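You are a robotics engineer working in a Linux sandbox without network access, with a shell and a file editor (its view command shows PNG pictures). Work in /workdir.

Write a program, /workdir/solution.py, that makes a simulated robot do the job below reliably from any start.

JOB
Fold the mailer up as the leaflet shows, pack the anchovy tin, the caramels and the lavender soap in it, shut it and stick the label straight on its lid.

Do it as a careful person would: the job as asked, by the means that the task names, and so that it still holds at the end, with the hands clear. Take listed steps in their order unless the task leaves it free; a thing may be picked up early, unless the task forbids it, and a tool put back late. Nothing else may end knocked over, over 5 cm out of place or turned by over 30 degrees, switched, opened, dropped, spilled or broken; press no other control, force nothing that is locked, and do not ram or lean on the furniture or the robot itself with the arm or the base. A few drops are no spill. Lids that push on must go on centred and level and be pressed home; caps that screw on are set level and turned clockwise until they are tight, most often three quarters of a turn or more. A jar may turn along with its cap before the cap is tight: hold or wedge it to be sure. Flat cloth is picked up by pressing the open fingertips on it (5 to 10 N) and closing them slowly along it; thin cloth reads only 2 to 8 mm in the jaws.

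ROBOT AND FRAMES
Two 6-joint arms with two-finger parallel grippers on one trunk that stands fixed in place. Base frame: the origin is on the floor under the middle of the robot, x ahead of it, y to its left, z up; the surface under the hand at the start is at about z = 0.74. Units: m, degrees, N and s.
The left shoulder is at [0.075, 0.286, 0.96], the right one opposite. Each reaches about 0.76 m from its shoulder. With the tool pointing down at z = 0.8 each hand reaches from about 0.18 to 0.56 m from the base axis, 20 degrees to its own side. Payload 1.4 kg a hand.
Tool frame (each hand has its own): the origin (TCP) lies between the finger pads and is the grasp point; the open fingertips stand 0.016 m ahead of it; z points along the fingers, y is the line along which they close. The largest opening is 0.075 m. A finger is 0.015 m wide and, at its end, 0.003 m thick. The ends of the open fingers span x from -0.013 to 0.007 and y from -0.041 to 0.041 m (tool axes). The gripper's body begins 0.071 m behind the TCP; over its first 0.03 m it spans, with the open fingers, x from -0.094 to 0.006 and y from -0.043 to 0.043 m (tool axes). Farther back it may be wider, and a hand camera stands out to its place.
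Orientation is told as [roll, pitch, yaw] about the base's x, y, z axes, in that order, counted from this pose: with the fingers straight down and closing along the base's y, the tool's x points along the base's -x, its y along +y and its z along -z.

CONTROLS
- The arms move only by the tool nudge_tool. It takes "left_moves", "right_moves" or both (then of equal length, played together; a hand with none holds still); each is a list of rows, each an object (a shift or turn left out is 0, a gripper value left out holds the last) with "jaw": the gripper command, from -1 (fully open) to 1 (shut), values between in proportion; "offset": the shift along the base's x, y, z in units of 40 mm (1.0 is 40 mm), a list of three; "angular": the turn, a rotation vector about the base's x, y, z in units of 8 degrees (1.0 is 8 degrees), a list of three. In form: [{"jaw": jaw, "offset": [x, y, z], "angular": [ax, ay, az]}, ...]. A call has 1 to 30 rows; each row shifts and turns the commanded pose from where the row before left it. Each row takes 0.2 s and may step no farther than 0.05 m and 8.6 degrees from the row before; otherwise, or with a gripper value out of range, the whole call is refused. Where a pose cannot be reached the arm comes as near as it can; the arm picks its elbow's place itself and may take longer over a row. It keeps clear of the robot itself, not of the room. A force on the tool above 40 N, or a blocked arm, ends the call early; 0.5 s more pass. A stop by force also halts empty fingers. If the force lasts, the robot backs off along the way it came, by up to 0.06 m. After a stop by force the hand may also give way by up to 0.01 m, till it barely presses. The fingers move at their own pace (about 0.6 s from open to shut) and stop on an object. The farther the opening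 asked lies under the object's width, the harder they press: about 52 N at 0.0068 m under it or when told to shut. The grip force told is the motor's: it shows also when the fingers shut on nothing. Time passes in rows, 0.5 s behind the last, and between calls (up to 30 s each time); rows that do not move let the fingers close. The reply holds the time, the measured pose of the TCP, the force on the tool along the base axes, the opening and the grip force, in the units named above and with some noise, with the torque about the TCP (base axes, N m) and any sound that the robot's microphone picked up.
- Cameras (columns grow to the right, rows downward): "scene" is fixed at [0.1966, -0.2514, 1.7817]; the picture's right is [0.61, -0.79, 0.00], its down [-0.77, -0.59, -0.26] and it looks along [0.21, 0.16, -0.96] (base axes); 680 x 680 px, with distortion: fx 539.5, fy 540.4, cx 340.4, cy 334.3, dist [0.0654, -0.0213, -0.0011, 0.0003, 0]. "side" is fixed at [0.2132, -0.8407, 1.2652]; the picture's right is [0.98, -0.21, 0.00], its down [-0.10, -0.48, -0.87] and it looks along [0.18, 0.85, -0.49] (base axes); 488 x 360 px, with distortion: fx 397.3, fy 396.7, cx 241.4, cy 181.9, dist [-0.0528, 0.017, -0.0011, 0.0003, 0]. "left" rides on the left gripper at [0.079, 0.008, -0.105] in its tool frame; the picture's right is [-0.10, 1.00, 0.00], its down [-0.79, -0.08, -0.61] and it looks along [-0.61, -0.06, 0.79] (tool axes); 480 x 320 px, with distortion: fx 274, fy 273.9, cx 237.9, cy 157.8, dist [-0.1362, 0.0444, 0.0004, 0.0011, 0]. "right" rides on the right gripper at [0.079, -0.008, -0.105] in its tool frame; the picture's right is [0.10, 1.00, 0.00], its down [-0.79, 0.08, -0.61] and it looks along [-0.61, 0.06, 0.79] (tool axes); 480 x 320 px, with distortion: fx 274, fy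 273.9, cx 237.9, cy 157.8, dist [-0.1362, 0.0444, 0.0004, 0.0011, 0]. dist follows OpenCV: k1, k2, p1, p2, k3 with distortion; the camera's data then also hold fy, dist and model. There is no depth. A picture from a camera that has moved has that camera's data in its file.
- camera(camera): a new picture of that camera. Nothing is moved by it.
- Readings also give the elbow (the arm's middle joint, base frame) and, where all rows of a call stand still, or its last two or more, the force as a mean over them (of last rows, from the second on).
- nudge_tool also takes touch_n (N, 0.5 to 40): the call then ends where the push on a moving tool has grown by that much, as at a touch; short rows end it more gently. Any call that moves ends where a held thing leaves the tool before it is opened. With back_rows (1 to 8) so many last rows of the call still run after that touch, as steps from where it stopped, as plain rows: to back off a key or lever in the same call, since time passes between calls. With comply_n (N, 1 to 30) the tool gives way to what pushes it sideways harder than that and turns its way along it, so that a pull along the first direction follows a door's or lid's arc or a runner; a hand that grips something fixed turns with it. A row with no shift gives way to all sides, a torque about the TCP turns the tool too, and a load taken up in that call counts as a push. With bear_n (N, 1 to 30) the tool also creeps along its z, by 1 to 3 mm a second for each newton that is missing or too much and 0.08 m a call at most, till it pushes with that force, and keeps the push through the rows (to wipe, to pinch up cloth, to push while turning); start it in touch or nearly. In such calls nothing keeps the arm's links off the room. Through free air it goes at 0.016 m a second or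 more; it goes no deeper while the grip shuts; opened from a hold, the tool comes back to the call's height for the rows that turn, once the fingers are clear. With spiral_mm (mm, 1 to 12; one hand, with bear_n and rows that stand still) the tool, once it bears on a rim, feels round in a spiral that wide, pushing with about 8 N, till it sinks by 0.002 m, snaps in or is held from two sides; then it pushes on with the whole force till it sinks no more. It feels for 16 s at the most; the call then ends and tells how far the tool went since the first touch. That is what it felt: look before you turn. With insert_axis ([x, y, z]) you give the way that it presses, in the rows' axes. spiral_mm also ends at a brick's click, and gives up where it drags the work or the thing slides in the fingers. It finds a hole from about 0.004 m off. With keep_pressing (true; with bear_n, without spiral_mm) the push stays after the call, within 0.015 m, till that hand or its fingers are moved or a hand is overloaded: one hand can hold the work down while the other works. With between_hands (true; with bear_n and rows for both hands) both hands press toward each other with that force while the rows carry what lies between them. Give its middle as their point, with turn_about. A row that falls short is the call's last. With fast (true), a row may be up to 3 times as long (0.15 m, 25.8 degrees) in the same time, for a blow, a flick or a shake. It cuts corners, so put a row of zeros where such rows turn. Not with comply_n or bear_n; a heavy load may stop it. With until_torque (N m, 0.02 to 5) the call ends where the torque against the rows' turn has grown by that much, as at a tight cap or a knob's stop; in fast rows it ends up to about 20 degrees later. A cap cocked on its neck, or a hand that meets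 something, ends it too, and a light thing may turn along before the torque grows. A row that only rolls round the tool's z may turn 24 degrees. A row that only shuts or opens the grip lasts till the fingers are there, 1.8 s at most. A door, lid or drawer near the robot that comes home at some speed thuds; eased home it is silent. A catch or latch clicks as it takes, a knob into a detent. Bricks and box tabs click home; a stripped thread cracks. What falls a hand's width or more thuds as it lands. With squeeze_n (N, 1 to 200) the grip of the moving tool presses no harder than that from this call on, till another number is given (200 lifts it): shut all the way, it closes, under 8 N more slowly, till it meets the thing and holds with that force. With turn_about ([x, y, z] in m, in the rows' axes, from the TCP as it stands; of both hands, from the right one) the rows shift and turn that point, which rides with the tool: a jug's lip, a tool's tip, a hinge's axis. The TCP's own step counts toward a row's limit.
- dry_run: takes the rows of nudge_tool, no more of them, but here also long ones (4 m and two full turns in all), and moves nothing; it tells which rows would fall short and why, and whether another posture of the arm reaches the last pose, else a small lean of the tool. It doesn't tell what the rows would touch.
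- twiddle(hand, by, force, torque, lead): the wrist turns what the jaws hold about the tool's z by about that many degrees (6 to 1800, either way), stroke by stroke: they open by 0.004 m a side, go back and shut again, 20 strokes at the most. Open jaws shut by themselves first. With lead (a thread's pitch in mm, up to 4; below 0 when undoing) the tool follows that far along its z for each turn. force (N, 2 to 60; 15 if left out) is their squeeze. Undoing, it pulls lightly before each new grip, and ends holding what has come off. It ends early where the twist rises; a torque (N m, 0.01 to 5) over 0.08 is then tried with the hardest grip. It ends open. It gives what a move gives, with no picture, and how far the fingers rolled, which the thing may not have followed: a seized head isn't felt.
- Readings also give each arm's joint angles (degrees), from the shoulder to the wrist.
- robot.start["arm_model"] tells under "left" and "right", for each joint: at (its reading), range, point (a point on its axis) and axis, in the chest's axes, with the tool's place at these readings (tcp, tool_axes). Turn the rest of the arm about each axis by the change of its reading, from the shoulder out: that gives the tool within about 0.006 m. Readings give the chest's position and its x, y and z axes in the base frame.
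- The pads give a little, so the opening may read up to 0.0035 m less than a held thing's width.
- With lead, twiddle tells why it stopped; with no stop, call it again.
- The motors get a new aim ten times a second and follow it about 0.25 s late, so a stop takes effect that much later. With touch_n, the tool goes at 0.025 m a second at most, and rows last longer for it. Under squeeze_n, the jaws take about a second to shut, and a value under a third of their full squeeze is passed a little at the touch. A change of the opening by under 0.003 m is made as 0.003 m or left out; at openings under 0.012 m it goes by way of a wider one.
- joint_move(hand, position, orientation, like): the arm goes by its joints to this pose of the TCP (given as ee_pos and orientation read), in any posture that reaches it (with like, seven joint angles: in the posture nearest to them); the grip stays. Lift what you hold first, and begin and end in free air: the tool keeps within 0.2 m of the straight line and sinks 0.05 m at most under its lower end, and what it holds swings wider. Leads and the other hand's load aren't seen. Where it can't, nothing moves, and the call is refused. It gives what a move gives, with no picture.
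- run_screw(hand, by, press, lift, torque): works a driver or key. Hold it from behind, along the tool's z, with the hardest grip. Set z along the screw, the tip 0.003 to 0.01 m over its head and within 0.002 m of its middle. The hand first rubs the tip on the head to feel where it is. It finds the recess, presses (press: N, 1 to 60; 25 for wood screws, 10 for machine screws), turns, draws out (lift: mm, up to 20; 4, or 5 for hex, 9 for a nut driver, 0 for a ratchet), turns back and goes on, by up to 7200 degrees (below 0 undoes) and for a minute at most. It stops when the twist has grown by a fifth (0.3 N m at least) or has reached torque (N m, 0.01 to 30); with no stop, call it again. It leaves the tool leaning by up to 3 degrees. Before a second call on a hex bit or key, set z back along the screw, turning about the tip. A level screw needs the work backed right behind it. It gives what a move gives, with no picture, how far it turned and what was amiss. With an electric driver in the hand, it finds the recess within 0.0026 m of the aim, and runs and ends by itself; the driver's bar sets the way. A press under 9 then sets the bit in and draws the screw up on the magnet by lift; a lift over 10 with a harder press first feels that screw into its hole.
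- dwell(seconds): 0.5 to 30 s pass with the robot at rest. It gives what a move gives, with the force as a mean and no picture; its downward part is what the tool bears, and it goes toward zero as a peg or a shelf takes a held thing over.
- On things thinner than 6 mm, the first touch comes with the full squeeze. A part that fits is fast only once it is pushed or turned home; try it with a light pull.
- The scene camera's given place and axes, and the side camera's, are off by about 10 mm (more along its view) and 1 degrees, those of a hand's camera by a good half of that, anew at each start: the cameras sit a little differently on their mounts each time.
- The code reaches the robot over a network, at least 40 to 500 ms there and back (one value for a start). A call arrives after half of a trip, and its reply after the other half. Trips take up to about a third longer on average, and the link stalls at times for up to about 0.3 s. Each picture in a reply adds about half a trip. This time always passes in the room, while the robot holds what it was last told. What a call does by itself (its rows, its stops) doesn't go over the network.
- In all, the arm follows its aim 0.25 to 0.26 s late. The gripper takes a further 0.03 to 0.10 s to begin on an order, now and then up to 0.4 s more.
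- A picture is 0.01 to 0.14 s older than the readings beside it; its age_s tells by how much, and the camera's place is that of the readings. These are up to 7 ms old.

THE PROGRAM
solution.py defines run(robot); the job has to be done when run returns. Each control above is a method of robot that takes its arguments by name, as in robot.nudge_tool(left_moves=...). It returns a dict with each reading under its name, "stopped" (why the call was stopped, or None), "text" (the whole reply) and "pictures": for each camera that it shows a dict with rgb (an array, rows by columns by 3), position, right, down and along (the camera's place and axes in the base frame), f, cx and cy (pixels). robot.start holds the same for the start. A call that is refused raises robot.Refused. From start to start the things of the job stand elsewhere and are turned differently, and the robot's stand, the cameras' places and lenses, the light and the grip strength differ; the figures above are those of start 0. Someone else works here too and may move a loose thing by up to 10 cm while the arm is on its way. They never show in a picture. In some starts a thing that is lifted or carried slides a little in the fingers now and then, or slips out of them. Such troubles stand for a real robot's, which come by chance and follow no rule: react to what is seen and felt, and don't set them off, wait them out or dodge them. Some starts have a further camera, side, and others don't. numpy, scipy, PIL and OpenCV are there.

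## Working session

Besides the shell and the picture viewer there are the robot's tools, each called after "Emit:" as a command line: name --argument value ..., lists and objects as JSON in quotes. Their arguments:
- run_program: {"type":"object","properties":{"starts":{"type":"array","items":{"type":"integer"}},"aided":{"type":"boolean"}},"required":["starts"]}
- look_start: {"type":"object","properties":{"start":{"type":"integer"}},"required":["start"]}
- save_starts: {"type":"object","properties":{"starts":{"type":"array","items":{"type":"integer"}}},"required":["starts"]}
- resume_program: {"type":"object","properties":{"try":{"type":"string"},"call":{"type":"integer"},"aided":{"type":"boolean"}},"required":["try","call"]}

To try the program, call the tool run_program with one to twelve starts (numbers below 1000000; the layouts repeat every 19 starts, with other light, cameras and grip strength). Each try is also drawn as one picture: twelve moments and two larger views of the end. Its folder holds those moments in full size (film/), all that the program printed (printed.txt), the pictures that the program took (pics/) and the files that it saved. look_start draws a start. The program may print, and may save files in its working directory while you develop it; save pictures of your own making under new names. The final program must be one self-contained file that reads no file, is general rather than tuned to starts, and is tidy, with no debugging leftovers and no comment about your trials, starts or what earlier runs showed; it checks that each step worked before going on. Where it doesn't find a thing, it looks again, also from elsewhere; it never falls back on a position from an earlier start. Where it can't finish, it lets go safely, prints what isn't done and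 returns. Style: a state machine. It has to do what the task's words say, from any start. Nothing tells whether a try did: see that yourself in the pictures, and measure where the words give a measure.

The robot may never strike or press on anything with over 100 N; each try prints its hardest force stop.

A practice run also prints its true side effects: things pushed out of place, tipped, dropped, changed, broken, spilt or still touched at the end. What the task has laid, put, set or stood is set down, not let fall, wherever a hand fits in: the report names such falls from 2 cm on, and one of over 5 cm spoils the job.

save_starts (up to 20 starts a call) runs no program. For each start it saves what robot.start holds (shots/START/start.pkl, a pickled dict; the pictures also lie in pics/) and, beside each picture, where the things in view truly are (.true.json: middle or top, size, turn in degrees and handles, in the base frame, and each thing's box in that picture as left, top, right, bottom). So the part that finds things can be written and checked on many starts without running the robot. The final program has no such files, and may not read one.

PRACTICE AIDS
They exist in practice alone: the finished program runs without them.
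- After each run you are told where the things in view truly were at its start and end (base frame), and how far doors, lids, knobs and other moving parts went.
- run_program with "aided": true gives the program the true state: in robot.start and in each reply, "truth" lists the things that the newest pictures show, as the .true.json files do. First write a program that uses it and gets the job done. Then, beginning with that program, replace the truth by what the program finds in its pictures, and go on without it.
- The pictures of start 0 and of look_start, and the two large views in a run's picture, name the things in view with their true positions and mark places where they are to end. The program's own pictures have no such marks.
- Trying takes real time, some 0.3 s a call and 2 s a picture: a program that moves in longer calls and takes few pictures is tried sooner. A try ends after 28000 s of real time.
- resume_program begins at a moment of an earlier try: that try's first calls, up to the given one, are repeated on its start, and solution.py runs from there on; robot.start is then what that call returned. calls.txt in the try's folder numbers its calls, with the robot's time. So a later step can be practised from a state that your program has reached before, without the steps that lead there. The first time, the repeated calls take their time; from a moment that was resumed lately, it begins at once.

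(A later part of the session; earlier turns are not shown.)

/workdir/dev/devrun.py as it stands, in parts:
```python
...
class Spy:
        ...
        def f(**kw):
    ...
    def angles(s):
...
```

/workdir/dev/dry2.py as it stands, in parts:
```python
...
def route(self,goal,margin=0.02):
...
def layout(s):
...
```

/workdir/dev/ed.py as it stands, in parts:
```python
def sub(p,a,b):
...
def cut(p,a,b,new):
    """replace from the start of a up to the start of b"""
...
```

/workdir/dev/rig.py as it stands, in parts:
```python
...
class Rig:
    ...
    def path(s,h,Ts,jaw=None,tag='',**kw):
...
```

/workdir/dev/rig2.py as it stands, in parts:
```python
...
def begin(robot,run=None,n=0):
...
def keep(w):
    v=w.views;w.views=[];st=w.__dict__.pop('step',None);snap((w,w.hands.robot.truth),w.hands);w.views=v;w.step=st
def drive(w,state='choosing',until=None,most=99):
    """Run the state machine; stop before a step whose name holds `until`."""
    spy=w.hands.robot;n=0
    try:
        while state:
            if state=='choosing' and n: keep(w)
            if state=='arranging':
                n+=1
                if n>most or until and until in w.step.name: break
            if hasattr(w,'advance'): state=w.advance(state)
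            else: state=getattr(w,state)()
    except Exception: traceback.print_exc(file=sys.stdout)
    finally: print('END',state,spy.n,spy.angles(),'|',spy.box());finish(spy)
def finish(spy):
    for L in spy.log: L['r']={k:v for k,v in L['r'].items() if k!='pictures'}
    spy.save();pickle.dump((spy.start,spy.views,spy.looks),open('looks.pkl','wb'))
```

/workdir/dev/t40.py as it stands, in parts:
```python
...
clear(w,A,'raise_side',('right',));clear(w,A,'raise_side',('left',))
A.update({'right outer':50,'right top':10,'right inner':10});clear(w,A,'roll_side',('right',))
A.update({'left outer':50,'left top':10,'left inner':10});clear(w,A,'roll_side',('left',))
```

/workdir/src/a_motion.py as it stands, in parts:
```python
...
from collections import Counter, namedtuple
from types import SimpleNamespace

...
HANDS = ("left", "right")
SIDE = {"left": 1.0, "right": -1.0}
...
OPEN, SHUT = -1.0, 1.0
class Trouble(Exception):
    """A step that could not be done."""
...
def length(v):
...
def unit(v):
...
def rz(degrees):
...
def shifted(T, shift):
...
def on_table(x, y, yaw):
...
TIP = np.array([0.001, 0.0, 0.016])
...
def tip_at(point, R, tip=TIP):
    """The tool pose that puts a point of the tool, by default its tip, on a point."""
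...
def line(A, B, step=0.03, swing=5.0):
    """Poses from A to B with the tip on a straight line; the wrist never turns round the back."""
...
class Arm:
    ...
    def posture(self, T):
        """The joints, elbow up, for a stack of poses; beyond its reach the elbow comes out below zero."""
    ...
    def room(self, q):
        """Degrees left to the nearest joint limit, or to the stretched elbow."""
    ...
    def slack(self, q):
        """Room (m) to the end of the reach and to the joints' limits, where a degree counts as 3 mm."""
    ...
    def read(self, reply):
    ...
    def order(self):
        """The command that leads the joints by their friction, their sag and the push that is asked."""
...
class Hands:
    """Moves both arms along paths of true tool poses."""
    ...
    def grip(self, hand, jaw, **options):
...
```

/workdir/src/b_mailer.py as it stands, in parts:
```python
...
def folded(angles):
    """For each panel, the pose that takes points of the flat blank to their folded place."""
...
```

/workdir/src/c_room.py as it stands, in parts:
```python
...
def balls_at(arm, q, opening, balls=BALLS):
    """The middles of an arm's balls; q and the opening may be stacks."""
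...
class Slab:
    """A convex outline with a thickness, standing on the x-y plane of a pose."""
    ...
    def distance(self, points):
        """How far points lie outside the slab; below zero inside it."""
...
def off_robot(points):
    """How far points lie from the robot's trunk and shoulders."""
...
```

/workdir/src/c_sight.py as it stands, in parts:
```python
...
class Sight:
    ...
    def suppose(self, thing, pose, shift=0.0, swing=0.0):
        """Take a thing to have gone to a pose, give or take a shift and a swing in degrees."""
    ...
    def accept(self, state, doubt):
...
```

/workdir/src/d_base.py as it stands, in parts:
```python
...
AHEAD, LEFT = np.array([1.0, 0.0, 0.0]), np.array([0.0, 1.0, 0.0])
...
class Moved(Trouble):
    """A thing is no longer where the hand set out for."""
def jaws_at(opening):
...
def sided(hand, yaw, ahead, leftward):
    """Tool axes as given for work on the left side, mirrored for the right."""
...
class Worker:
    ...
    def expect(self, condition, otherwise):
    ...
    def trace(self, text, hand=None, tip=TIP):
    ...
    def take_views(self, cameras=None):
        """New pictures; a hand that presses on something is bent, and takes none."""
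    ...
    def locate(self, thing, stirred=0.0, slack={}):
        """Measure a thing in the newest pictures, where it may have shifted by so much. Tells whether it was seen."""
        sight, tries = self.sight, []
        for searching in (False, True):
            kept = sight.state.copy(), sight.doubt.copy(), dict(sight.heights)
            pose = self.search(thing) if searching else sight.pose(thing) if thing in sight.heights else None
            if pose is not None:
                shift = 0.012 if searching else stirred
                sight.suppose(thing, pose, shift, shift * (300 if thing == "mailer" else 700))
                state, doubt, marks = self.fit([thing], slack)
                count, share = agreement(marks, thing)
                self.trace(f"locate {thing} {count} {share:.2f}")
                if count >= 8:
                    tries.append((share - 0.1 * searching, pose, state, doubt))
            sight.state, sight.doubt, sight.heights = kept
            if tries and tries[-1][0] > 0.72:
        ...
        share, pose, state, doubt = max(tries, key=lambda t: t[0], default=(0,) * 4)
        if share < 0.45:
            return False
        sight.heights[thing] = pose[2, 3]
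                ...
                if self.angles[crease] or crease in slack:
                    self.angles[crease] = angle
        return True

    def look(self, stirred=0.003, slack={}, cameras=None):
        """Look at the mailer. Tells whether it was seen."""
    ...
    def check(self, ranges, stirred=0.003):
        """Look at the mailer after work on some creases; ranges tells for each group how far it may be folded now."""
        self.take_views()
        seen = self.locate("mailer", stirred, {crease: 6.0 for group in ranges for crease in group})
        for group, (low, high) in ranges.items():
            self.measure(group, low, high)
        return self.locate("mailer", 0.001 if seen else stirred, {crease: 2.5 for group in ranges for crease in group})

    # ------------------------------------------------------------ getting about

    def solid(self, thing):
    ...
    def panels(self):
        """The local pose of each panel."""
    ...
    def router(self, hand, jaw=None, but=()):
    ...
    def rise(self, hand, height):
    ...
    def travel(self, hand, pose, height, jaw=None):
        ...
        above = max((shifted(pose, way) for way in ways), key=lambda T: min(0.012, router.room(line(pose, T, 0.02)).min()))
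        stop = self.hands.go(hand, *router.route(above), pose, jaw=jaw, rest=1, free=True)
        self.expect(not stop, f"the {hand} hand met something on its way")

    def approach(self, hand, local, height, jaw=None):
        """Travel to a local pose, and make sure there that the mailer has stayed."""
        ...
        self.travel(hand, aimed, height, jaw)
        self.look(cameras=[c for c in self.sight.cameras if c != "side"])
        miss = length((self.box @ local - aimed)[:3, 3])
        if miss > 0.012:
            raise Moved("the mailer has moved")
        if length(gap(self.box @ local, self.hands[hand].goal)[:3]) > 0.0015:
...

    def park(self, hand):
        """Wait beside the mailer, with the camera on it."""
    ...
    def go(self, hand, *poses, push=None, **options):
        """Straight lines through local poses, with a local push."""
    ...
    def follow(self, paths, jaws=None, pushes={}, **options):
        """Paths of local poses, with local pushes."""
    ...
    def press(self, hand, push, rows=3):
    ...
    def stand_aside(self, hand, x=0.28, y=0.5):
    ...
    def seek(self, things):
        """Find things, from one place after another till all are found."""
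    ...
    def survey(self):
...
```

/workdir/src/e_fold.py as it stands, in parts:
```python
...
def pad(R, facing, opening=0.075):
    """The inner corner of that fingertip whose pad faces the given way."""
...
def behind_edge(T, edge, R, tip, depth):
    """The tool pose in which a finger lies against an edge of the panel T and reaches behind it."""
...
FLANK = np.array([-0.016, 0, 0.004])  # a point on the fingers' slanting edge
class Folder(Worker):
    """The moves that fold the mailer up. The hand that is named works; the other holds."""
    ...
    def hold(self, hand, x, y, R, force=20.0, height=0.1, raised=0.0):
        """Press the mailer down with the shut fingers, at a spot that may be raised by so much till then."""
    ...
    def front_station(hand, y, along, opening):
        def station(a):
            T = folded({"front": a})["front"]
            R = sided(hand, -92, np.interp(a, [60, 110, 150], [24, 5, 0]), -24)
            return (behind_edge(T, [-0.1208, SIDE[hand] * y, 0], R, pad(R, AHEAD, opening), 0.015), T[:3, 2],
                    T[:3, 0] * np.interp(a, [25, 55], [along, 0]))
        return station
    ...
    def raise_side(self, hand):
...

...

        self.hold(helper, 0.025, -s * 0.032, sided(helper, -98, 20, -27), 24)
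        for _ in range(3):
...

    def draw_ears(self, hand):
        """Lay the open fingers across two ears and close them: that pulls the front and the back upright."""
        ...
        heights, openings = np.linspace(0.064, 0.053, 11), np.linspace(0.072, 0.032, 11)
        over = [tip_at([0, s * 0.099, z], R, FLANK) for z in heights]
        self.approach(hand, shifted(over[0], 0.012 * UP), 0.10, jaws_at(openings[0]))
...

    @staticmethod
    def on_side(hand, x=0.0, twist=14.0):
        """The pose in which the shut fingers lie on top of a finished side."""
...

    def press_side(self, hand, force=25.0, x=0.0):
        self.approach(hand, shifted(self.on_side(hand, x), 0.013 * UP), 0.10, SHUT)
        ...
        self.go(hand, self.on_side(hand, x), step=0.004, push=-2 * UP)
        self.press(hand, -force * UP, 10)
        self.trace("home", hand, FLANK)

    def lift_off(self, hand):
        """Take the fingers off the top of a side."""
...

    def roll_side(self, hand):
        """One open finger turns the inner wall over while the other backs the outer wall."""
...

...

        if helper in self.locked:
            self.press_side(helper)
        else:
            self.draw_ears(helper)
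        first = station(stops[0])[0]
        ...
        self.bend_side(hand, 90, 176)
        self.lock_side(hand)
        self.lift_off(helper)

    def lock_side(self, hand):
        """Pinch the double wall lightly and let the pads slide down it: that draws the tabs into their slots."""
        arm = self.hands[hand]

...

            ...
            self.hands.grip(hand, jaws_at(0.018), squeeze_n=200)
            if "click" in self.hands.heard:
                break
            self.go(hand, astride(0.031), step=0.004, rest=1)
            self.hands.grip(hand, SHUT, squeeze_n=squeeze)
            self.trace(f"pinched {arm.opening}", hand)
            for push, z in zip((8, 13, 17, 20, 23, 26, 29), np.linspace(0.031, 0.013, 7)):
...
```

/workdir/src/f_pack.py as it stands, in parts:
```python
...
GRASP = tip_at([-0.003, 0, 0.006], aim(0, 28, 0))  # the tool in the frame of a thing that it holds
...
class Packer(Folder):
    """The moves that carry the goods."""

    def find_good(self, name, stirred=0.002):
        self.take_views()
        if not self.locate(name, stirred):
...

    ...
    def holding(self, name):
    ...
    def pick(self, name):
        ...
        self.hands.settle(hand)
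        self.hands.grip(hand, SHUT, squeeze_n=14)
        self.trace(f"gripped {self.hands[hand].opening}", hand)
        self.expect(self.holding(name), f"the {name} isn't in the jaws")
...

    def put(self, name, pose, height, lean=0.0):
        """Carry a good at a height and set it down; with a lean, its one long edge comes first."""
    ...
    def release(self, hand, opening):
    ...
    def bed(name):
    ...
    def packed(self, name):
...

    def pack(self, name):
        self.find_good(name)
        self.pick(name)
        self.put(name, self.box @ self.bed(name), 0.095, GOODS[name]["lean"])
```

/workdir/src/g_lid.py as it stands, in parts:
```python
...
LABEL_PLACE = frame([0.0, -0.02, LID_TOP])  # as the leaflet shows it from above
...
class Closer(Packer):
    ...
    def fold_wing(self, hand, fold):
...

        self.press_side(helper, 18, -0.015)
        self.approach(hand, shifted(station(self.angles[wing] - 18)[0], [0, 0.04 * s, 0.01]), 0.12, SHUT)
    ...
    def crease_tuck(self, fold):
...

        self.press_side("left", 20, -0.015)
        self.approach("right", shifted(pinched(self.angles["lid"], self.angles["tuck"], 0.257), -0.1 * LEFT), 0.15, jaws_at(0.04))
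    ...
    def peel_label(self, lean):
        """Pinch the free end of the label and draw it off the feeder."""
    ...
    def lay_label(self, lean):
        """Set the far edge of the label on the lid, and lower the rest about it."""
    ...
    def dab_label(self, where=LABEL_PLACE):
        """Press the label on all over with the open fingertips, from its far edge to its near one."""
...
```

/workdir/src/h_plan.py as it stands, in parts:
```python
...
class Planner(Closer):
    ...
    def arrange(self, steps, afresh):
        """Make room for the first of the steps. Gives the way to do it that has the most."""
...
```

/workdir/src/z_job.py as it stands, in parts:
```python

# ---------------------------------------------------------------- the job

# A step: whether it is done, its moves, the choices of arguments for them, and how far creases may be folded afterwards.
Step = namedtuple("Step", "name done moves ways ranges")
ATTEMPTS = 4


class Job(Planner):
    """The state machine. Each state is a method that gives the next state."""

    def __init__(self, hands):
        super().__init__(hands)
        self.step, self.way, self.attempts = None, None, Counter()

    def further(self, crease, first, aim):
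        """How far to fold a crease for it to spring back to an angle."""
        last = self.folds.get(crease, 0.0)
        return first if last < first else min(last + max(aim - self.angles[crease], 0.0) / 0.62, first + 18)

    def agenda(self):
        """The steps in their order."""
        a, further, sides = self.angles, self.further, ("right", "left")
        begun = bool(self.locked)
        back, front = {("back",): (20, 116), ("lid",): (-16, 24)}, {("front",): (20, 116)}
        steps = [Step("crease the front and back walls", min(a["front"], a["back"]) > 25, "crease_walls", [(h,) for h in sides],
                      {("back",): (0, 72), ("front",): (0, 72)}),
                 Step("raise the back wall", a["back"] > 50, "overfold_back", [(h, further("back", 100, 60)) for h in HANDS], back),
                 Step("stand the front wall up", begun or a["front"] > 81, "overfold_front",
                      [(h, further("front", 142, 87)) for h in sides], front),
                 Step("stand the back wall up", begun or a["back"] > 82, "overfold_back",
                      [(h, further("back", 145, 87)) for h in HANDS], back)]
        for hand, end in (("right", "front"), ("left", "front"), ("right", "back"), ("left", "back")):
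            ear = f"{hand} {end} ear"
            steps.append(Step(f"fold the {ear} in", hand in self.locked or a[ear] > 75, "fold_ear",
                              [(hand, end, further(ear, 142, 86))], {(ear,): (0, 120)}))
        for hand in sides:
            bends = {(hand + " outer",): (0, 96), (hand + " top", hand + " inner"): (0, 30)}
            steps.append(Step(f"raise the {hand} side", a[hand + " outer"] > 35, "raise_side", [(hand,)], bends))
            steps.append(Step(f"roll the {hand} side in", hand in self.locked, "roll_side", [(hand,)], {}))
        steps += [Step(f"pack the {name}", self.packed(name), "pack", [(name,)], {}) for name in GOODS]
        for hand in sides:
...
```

```bash
cd /workdir/dev; cat > t41.py <<'E'
from clr import *
w=layout(5);st=on_table(.38,0,0)
def cl(hand,T,o,A,skip=-0.02,ign=()):
    w.angles={**dict.fromkeys(CREASES,0.0),**A};q=w.hands[hand].posture(st@T);b=balls_at(w.hands[hand],q,o);m=~((BALLS[:,5]!=0)&(BALLS[:,3]>skip));R={'slack':w.hands[hand].slack(q),'robot':(off_robot(b)-RADII).min()}
    for n,P in w.panels().items():
        if abs(P[2,2]-1)+abs(P[2,3])>0.003 and not any(i in n for i in ign):
            d=Slab(st@P,PANELS[n][3],CARD).distance(b[m])-RADII[m];R[n+str(np.nonzero(m)[0][d.argmin()])]=d.min()
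    return R
def sh(R,n=3): return ' '.join(f'{k}:{v*1e3:.0f}' for k,v in sorted(R.items(),key=lambda t:t[1])[:n])
A={'front':86,'back':88,'left wing':5,**{f'{h} {e} ear':85 for h in HANDS for e in ('front','back')}}
for tw in (-30,-20,-10,0,10,20):
    R=rz(-tw)@sided('left',90,0,-46)
    print(tw,'draw',sh(cl('left',tip_at([0,.099,.064],R,FLANK),0.072,A,-0.04)),'| side',sh(cl('left',Folder.on_side('left',-0.005,tw),0,A,-0.04,('ear',))))
for a in (60,110,152):
  res=[]
  for yaw in (-110,-92,-75,75,90,105):
    for ah in (-5,5,15,25):
      for lw in (-15,-24,-33,-42):
        T=folded({'front':a})['front'];R=sided('right',yaw,ah,lw);P=behind_edge(T,[-0.1208,-0.06,0],R,pad(R,AHEAD,0.04),0.015)
        r=cl('right',P,0.04,{'front':a,'back':89,'right wing':5},-0.02,('front',));res.append((min(r.values()),yaw,ah,lw,sh(r,2),'dot %.2f'%(R[:,2]@T[:3,2])))
  for r in sorted(res)[::-1][:40:5]: print(a,r[1:])
E
python t41.py
```

```text
-30 draw slack:-94 front39:23 left front ear39:23 | side slack:-97 front39:40 tuck15:50
-20 draw slack:-54 left wing79:16 front39:30 | side slack:-58 left wing78:42 front39:47
-10 draw slack:-11 left wing79:5 left front ear37:37 | side slack:-16 left wing78:31 tuck15:48
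0 draw left wing79:-3 lid85:32 slack:33 | side left wing78:20 slack:26 tuck15:47
10 draw left wing79:-8 lid85:23 back88:37 | side left wing78:10 tuck15:47 lid78:47
20 draw left wing79:-11 lid85:14 back88:30 | side left wing76:-0 lid78:37 tuck15:46
60 (-75, 15, -33, 'robot:80 tuck8:88', 'dot -0.19')
60 (-110, 5, -42, 'robot:72 tuck8:84', 'dot -0.30')
60 (-110, 5, -15, 'robot:70 tuck8:80', 'dot -0.41')
60 (-92, 5, -24, 'tuck8:63 lid70:89', 'dot -0.38')
60 (-110, 15, -42, 'robot:55 slack:66', 'dot -0.15')
60 (-75, 5, -42, 'tuck8:50 lid69:70', 'dot -0.30')
60 (-75, 5, -15, 'tuck8:44 lid68:69', 'dot -0.41')
60 (-92, 25, -42, 'robot:39 slack:52', 'dot 0.00')
110 (-92, 25, -15, 'lid92:77 right wing92:80', 'dot 0.69')
110 (-110, 25, -24, 'robot:70 lid92:81', 'dot 0.67')
110 (-75, 25, -33, 'lid84:64 tuck84:65', 'dot 0.63')
110 (-75, 25, -15, 'lid84:62 tuck84:65', 'dot 0.69')
110 (-75, 15, -42, 'lid84:45 tuck84:47', 'dot 0.47')
110 (-110, 5, -33, 'tuck8:39 right wing15:49', 'dot 0.36')
110 (75, 15, -24, 'slack:30 right wing34:35', 'dot 0.54')
110 (75, 5, -42, 'right wing20:24 right back ear34:27', 'dot 0.33')
152 (-110, 25, -15, 'lid92:44 right wing15:47', 'dot 0.97')
152 (-92, 25, -24, 'lid92:38 right wing79:43', 'dot 0.92')
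152 (-110, 15, -15, 'right wing15:31 tuck8:34', 'dot 0.94')
152 (-75, 25, -15, 'lid84:25 tuck68:36', 'dot 0.97')
152 (75, 25, -33, 'right wing32:16 right back ear41:20', 'dot 0.85')
152 (-75, 15, -24, 'tuck8:10 lid84:12', 'dot 0.90')
152 (90, 5, -42, 'slack:4 right back ear33:9', 'dot 0.69')
152 (-110, 5, -33, 'tuck8:0 lid79:22', 'dot 0.78')
```

```bash
cd /workdir/dev; cat > /tmp/e2.py <<'E'
import sys;sys.path.insert(0,'/workdir/dev')
from ed import *
cut('e_fold.py','    def draw_ears(self','        over = [tip_at([0, s','''    def draw_ears(self, hand, twist):
        """Lay the open fingers across two ears and close them: that pulls the front and the back upright."""
        s, R = SIDE[hand], rz(-SIDE[hand] * twist) @ sided(hand, 90, 0, -46)
        heights, openings = np.linspace(0.063, 0.053, 11), np.linspace(0.066, 0.032, 11)
''')
sub('e_fold.py','tip_at([0, s * 0.099, z], R, FLANK)','tip_at([-0.002, s * 0.101, z], R, FLANK)')
sub('e_fold.py','def on_side(hand, x=0.0, twist=14.0):','def on_side(hand, x, twist):')
cut('e_fold.py','    def press_side(self','        self.press(hand, -force * UP, 10)','''    def press_side(self, hand, twist, force=25.0, x=-0.004):
        self.approach(hand, shifted(self.on_side(hand, x, twist), 0.013 * UP), 0.10, SHUT)
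        self.hands[hand].contact = FLANK
        self.go(hand, self.on_side(hand, x, twist), step=0.004, push=-2 * UP)
''')
sub('e_fold.py','def roll_side(self, hand):','def roll_side(self, hand, twist):')
sub('e_fold.py','''            self.press_side(helper)
        else:
            self.draw_ears(helper)''','''            self.press_side(helper, twist)
        else:
            self.draw_ears(helper, twist)''')
sub('e_fold.py','''        self.lock_side(hand)
        self.lift_off(helper)''','''        self.lock_side(hand)
        if "click" in self.hands.heard:
            self.locked.add(hand)
            self.press_side(hand, 10)
            self.lift_off(hand)
        self.lift_off(helper)''')
sub('e_fold.py','''        if "click" in self.hands.heard:
            self.press_side(hand)
            self.lift_off(hand)
            self.locked.add(hand)
''','') if open('/workdir/src/e_fold.py').read().endswith('\n') else None
sub('e_fold.py','''            R = sided(hand, -92, np.interp(a, [60, 110, 150], [24, 5, 0]), -24)
            return (behind_edge(T, [-0.1208, SIDE[hand] * y, 0], R, pad(R, AHEAD, opening), 0.015), T[:3, 2],
                    T[:3, 0] * np.interp(a, [25, 55], [along, 0]))''','''            R = sided(hand, np.interp(a, [70, 150], [-92, -102]), np.interp(a, [60, 110, 150], [24, 12, 17]), -22)
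            edge = [np.interp(a, [110, 150], [-0.1208, -0.114]), SIDE[hand] * y, 0]
            return behind_edge(T, edge, R, pad(R, AHEAD, opening), 0.015), T[:3, 2], T[:3, 0] * np.interp(a, [25, 55], [along, 0])''')
sub('e_fold.py','self.hold(helper, 0.025, -s * 0.032, sided(helper, -98, 20, -27), 24)','self.hold(helper, 0.025, -s * 0.032, sided(helper, -99, 22, -27), 24)')
sub('g_lid.py','self.press_side(helper, 18, -0.015)','self.press_side(helper, 14, 18, -0.015)')
sub('g_lid.py','self.press_side("left", 20, -0.015)','self.press_side("left", 14, 20, -0.015)')
# approach
sub('d_base.py','''        self.look(cameras=[c for c in self.sight.cameras if c != "side"])
        miss = length((self.box @ local - aimed)[:3, 3])
        if miss > 0.012:
            raise Moved("the mailer has moved")''','''        seen = self.look(cameras=["scene", *HANDS]) or self.look(0.01)
        if not seen or length((self.box @ local - aimed)[:3, 3]) > 0.012:
            raise Moved("the mailer has moved")''')
sub('d_base.py','''        stop = self.hands.go(hand, *router.route(above), pose''','''        self.trace(f"room {hand[0]} {router.room(line(pose, above, 0.02) + [pose]).min() * 1e3:.0f}")
        stop = self.hands.go(hand, *router.route(above), pose''')
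sub('d_base.py','''Tells whether it was seen."""
        sight, tries''','''

        Gives the share of its edges that agree, or 0 if it wasn't seen.
        """
        sight, tries''')
sub('d_base.py','by so much. \n','by so much.\n')
sub('d_base.py','''        if share < 0.45:
            return False''','''        if share < 0.45:
            return 0.0''')
sub('d_base.py','''                    self.angles[crease] = angle
        return True''','''                    self.angles[crease] = angle
        return share''')
sub('d_base.py','''        self.take_views()
        seen = self.locate("mailer", stirred, {crease: 6.0''','''        self.take_views()
        return self.assess(ranges, stirred)

    def assess(self, ranges, stirred):
        seen = self.locate("mailer", stirred, {crease: 6.0''')
sub('d_base.py','''    # ------------------------------------------------------------ getting about
''','''    def reassess(self, ranges):
        """Look at the mailer after a mishap: till its sides are up, it may lie on its floor or on its back."""
        sight, outcomes = self.sight, []
        self.take_views()
        for root in ("floor", "back") if 3 < max(self.angles["back"], 90 * (("back",) in ranges)) else ("floor",):
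            kept = sight.state.copy(), sight.doubt.copy(), dict(self.angles)
            sight.root = root
            outcomes.append((self.assess(ranges, 0.008) + 0.03 * (root == "floor"), root, sight.state, sight.doubt, self.angles))
            sight.state, sight.doubt, self.angles = kept
            if outcomes[0][0] > 0.85:
                break
        share, sight.root, state, doubt, self.angles = max(outcomes, key=lambda outcome: outcome[0])
        sight.accept(state, doubt)
        return share > 0.4

    # ------------------------------------------------------------ getting about
''')
# packing is resumable
cut('f_pack.py','    def pack(self, name):',None,'''    def pack(self, name):
        hand = GOODS[name]["hand"]
        if hand not in self.loads:
            self.find_good(name)
            self.pick(name)
        self.approach(hand, self.bed(name) @ shifted(GRASP, 0.085 * UP), 0.095)
        self.put(name, self.box @ self.bed(name), 0.0, GOODS[name]["lean"])
''')
sub('f_pack.py','''        self.hands.grip(hand, SHUT, squeeze_n=14)''','''        self.hands.grip(hand, SHUT, squeeze_n=14)
        self.carried = name''')
sub('f_pack.py','''    """The moves that carry the goods."""
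''','''    """The moves that carry the goods."""

    carried = None
''')
open('/workdir/src/z_job.py','w').write('''

# ---------------------------------------------------------------- the job

# A step: whether it is done, its moves, the choices of arguments for them, and how far creases may be folded afterwards.
Step = namedtuple("Step", "name done moves ways ranges")
ATTEMPTS, MISHAPS = 5, 30
# For each kind of crease: its first and its greatest fold, the angle to which it should spring back, and the least that will do.
FOLDS = {"back": (150, 160, 86, 74), "front": (152, 160, 86, 74), "ear": (142, 158, 86, 66), "wing": (155, 165, 92, 74),
         "tuck": (105, 125, 55, 38)}


class Job(Planner):
    """The state machine. Each state is a method that gives the next state."""

    def __init__(self, hands):
        super().__init__(hands)
        self.step, self.way, self.attempts, self.mishaps, self.surveyed = None, None, Counter(), 0, False

    def further(self, crease):
        """How far to fold a crease for it to spring back as it should."""
        first, most, aim, _ = FOLDS[crease.split()[-1]]
        last = self.folds.get(crease, 0.0)
        return first if last < first else min(last + max(aim - self.angles[crease], 0.0) / 0.55, most)

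    def stays(self, crease, short):
        """Whether a crease is no more than so many degrees short of its angle, or will do and can't be folded farther."""
        _, most, aim, least = FOLDS[crease.split()[-1]]
        return self.angles[crease] > (least if self.folds.get(crease, 0.0) >= most else aim - short)

    def agenda(self):
        """The steps in their order."""
        a, further, stays, sides = self.angles, self.further, self.stays, ("right", "left")
        begun = bool(self.locked) or max(a[c] for c in CREASES if "ear" in c) > 30
        back = {("back",): (20, 116), ("lid",): (-16, 24), **{(h + " wing",): (-8, 32) for h in HANDS}}
        steps = [Step("crease the front and back walls", min(a["front"], a["back"]) > 24, "crease_walls", [(h,) for h in sides],
                      {("back",): (0, 72), ("front",): (0, 72)}),
                 Step("raise the back wall", a["back"] > 43, "overfold_back", [(h, 105) for h in HANDS], back),
                 Step("stand the back wall up", begun or stays("back", 5), "overfold_back", [(h, further("back")) for h in HANDS], back),
                 Step("stand the front wall up", begun or stays("front", 5), "overfold_front", [(h, further("front")) for h in sides],
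                      {("front",): (20, 116)})]
        for hand, end in (("right", "front"), ("left", "front"), ("right", "back"), ("left", "back")):
            ear = f"{hand} {end} ear"
            steps.append(Step(f"fold the {ear} in", hand in self.locked or stays(ear, 11), "fold_ear",
                              [(hand, end, further(ear))], {(ear,): (-20, 120)}))
        for hand in sides:
            bends = {(hand + " outer",): (0, 96), (hand + " top", hand + " inner"): (0, 30)}
            steps.append(Step(f"raise the {hand} side", a[hand + " outer"] > 35, "raise_side", [(hand,)], bends))
            steps.append(Step(f"roll the {hand} side in", hand in self.locked, "roll_side", [(hand, twist) for twist in (3, 12)], {}))
        steps += [Step(f"pack the {name}", a["lid"] > 60 or self.packed(name), "pack", [(name,)], {}) for name in GOODS]
        for hand in sides:
            wing = hand + " wing"
            steps.append(Step(f"fold the {wing} in", a["lid"] > 60 or stays(wing, 11), "fold_wing", [(hand, further(wing))],
                              {("lid",): (-20, 28), (wing,): (0, 120)}))
        steps.append(Step("crease the tuck flap", a["lid"] > 60 or stays("tuck", 10), "crease_tuck", [(further("tuck"),)],
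                          {("lid",): (-20, 28), ("tuck",): (0, 100)}))
        steps.append(Step("shut the lid", a["lid"] > 85, "shut_lid", [(110,)], {("lid",): (0, 96)}))
        steps.append(Step("stick the label on", "label" in self.sight.heights, "stick_label", [(-15,)], {}))
        return steps

    def stick_label(self, lean):
        if "right" not in self.loads:
            self.peel_label(lean)
        self.lay_label(lean)
        self.dab_label()
        self.sight.suppose("label", self.box @ LABEL_PLACE)

    def withdraw(self, hand):
        """Let go of the card, ease any push, and draw back; a load stays in the jaws."""
        arm = self.hands[hand]
        if hand in self.loads and self.hands.carrying and not self.holding(self.carried):
            self.release(hand, 0.075)
        if length(arm.push) > 0 or length(arm.miss()[:3]) > 0.01:
            self.hands.follow({hand: line(arm.goal, arm.pose, 0.006) + [arm.pose] * 2})
        if hand not in self.loads:
            self.hands.grip(hand, jaws_at(np.clip(arm.opening + 0.012 * (arm.opening > 0.002), 0, 0.075)), squeeze_n=200)
        arm.contact, router = TIP, self.router(hand)
        ways = [shifted(arm.goal, 0.05 * unit(k * UP - arm.goal[:3, 2])) for k in (0, 1, 100)]
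        self.hands.go(hand, max(ways, key=lambda T: router.room(line(arm.goal, T, 0.01)).sum()), step=0.012)

    # ------------------------------------------------------------ states

    def surveying(self):
        self.survey()
        self.surveyed = True
        return "choosing"

    def choosing(self):
        self.step = next((step for step in self.agenda() if not step.done), None)
        if self.step is None:
            return "finishing"
        self.attempts[self.step.name] += 1
        return "arranging" if self.attempts[self.step.name] <= ATTEMPTS else "finishing"

    def arranging(self):
        self.way = self.arrange([step for step in self.agenda() if not step.done], self.way is None)
        return "working"

    def working(self):
        self.trace(f"== {self.step.name} {self.way}")
        getattr(self, self.step.moves)(*self.way)
        return "checking"

    def checking(self):
        for hand in HANDS:
            self.park(hand)
        self.expect(self.check(self.step.ranges, 0.005), "the mailer can't be seen")
        return "choosing"

    def recovering(self):
        """Get the hands clear, and find out how things stand."""
        self.mishaps += 1
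        if self.mishaps > MISHAPS:
            return "finishing"
        if not self.surveyed:
            return "surveying"
        for move in (self.withdraw, self.park):
            for hand in sorted(HANDS, key=lambda h: length(self.hands[h].push)):
                with suppress(Trouble):
                    move(hand)
        if not self.reassess(self.step.ranges):
            self.seek(["mailer"])
        for thing in ["feeder"] * ("right" not in self.loads) + [name for name in GOODS if self.angles["lid"] < 60]:
            if not (self.loads and thing == self.carried or self.locate(thing, 0.003) or self.packed(thing)):
                self.sight.heights.pop(thing, None)
                self.seek([thing])
        return "choosing"

    def finishing(self):
        for hand in HANDS:
            with suppress(Trouble, self.hands.robot.Refused):
                self.rise(hand, 0.1)
                self.park(hand) if self.surveyed else self.stand_aside(hand)
        left = [step.name for step in self.agenda() if not step.done] if self.surveyed else ["find the things"]
        print("Not done: " + "; ".join(left) if left else "The mailer is folded, packed, shut and labelled.")

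    def advance(self, state):
        """Go through one state. Gives the next, or None at the end."""
        try:
            return getattr(self, state)()
        except (Trouble, self.hands.robot.Refused) as trouble:
            print(f"While {state}: {trouble}")
            if isinstance(trouble, Moved) and self.step:
                self.attempts[self.step.name] -= 0.75
            return "recovering"


def run(robot):
    job, state = Job(Hands(robot)), "surveying"
    while state:
        state = job.advance(state)
''')
sub('a_motion.py','from types import','from contextlib import suppress\nfrom types import')
E
python /tmp/e2.py; tail -12 ../src/e_fold.py; sed -i "s/'roll_side',('right',)/'roll_side',('right',3)/;s/'roll_side',('left',)/'roll_side',('left',3)/" t40.py; python t40.py | sed -n '4p;9,12p'; python dry2.py 5 0
```

```text
                break
            self.go(hand, astride(0.031), step=0.004, rest=1)
            self.hands.grip(hand, SHUT, squeeze_n=squeeze)
            self.trace(f"pinched {arm.opening}", hand)
            for push, z in zip((8, 13, 17, 20, 23, 26, 29), np.linspace(0.031, 0.013, 7)):
                self.go(hand, astride(z), step=0.002, push=-push * UP, rest=1)
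                self.trace(f"slid {push} {arm.opening}", hand)
                if "click" in self.hands.heard or arm.tip[2] < TABLE + 0.012:
                    break
            self.go(hand, astride(arm.tip[2] - TABLE), rest=2)
        self.hands.grip(hand, jaws_at(0.035), squeeze_n=200)
        self.go(hand, shifted(astride(0.085), [-0.012, -SIDE[hand] * 0.003, 0]))
overfold_front ('right', 152) l left front ear:10@15 / 21
raise_side ('right',) r tuck:4@25 r right inner:8@25 r right wing:11@13 l front:11@1 r lid:15@25 l left front ear:15@1 / 31
raise_side ('left',) l tuck:4@25 l left wing:6@13 l left inner:8@23 r front:11@1 l lid:15@25 r right front ear:15@1 / 31
roll_side ('right', 3) r right inner:-12@11 r right top:1@15 l left wing:2@1 r right outer:3@15 r right front ear:6@14 r tuck:13@14 r right wing:16@18 r lid:16@14 / 24
roll_side ('left', 3) r right inner:-12@1 l left inner:-12@11 r right top:-2@3 l left top:1@15 l left outer:3@15 r right outer:4@3 l left front ear:6@14 r right wing:7@1 l left wing:11@18 l tuck:13@14 l lid:16@14 / 24
L5 [388.5 -56.9] -12: <[380.   0.] 0 in 5> clr-a drag clr-c drag w b b f e e e e s s s s p p p w w t l l 666 calls 26s
L0 [417.2 -56.7] 1: <[380.  90.] 0 in 9> clr-a drag clr-c drag w b b f e e e e s s s s p p p w w t13 <[380.  30.] -8 in 5> l l 690 calls 28s
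```

```bash
cd /workdir; python - <<'E'
s=open('dev/rig2.py').read()
s=s.replace("if state=='choosing' and n: keep(w)","if state=='choosing' and spy.n>n0: keep(w)\n            if state=='recovering' and w.mishaps>=mishaps or state=='arranging' and w.attempts[w.step.name]>tries: break")
s=s.replace("until=None,most=99):","until=None,most=99,mishaps=3,tries=3):").replace("spy=w.hands.robot;n=0\n","spy=w.hands.robot;n=0;n0=spy.n;t0=time.time()\n")
s=s.replace("print('END',state,spy.n,","print('END',state,spy.n,'%.0fs'%(time.time()-t0),time.strftime('%H:%M'),")
s=s.replace("    except Exception: traceback","    except Exception: traceback")
s=s.replace("def finish(spy):","_init=Trouble.__init__\ndef _ti(s,*a): _init(s,*a);print('  !!',*a,[f.name for f in traceback.extract_stack()][-6:-1])\nTrouble.__init__=_ti\ndef finish(spy):")
open('dev/rig2.py','w').write(s)
E
cat > solution.py <<'E'
import sys; sys.path.insert(0,'/workdir/dev')
from rig2 import *
def run(robot):
    w,spy=begin(robot); drive(w,'surveying',until='pack')
E
```

```text
(no output)
```

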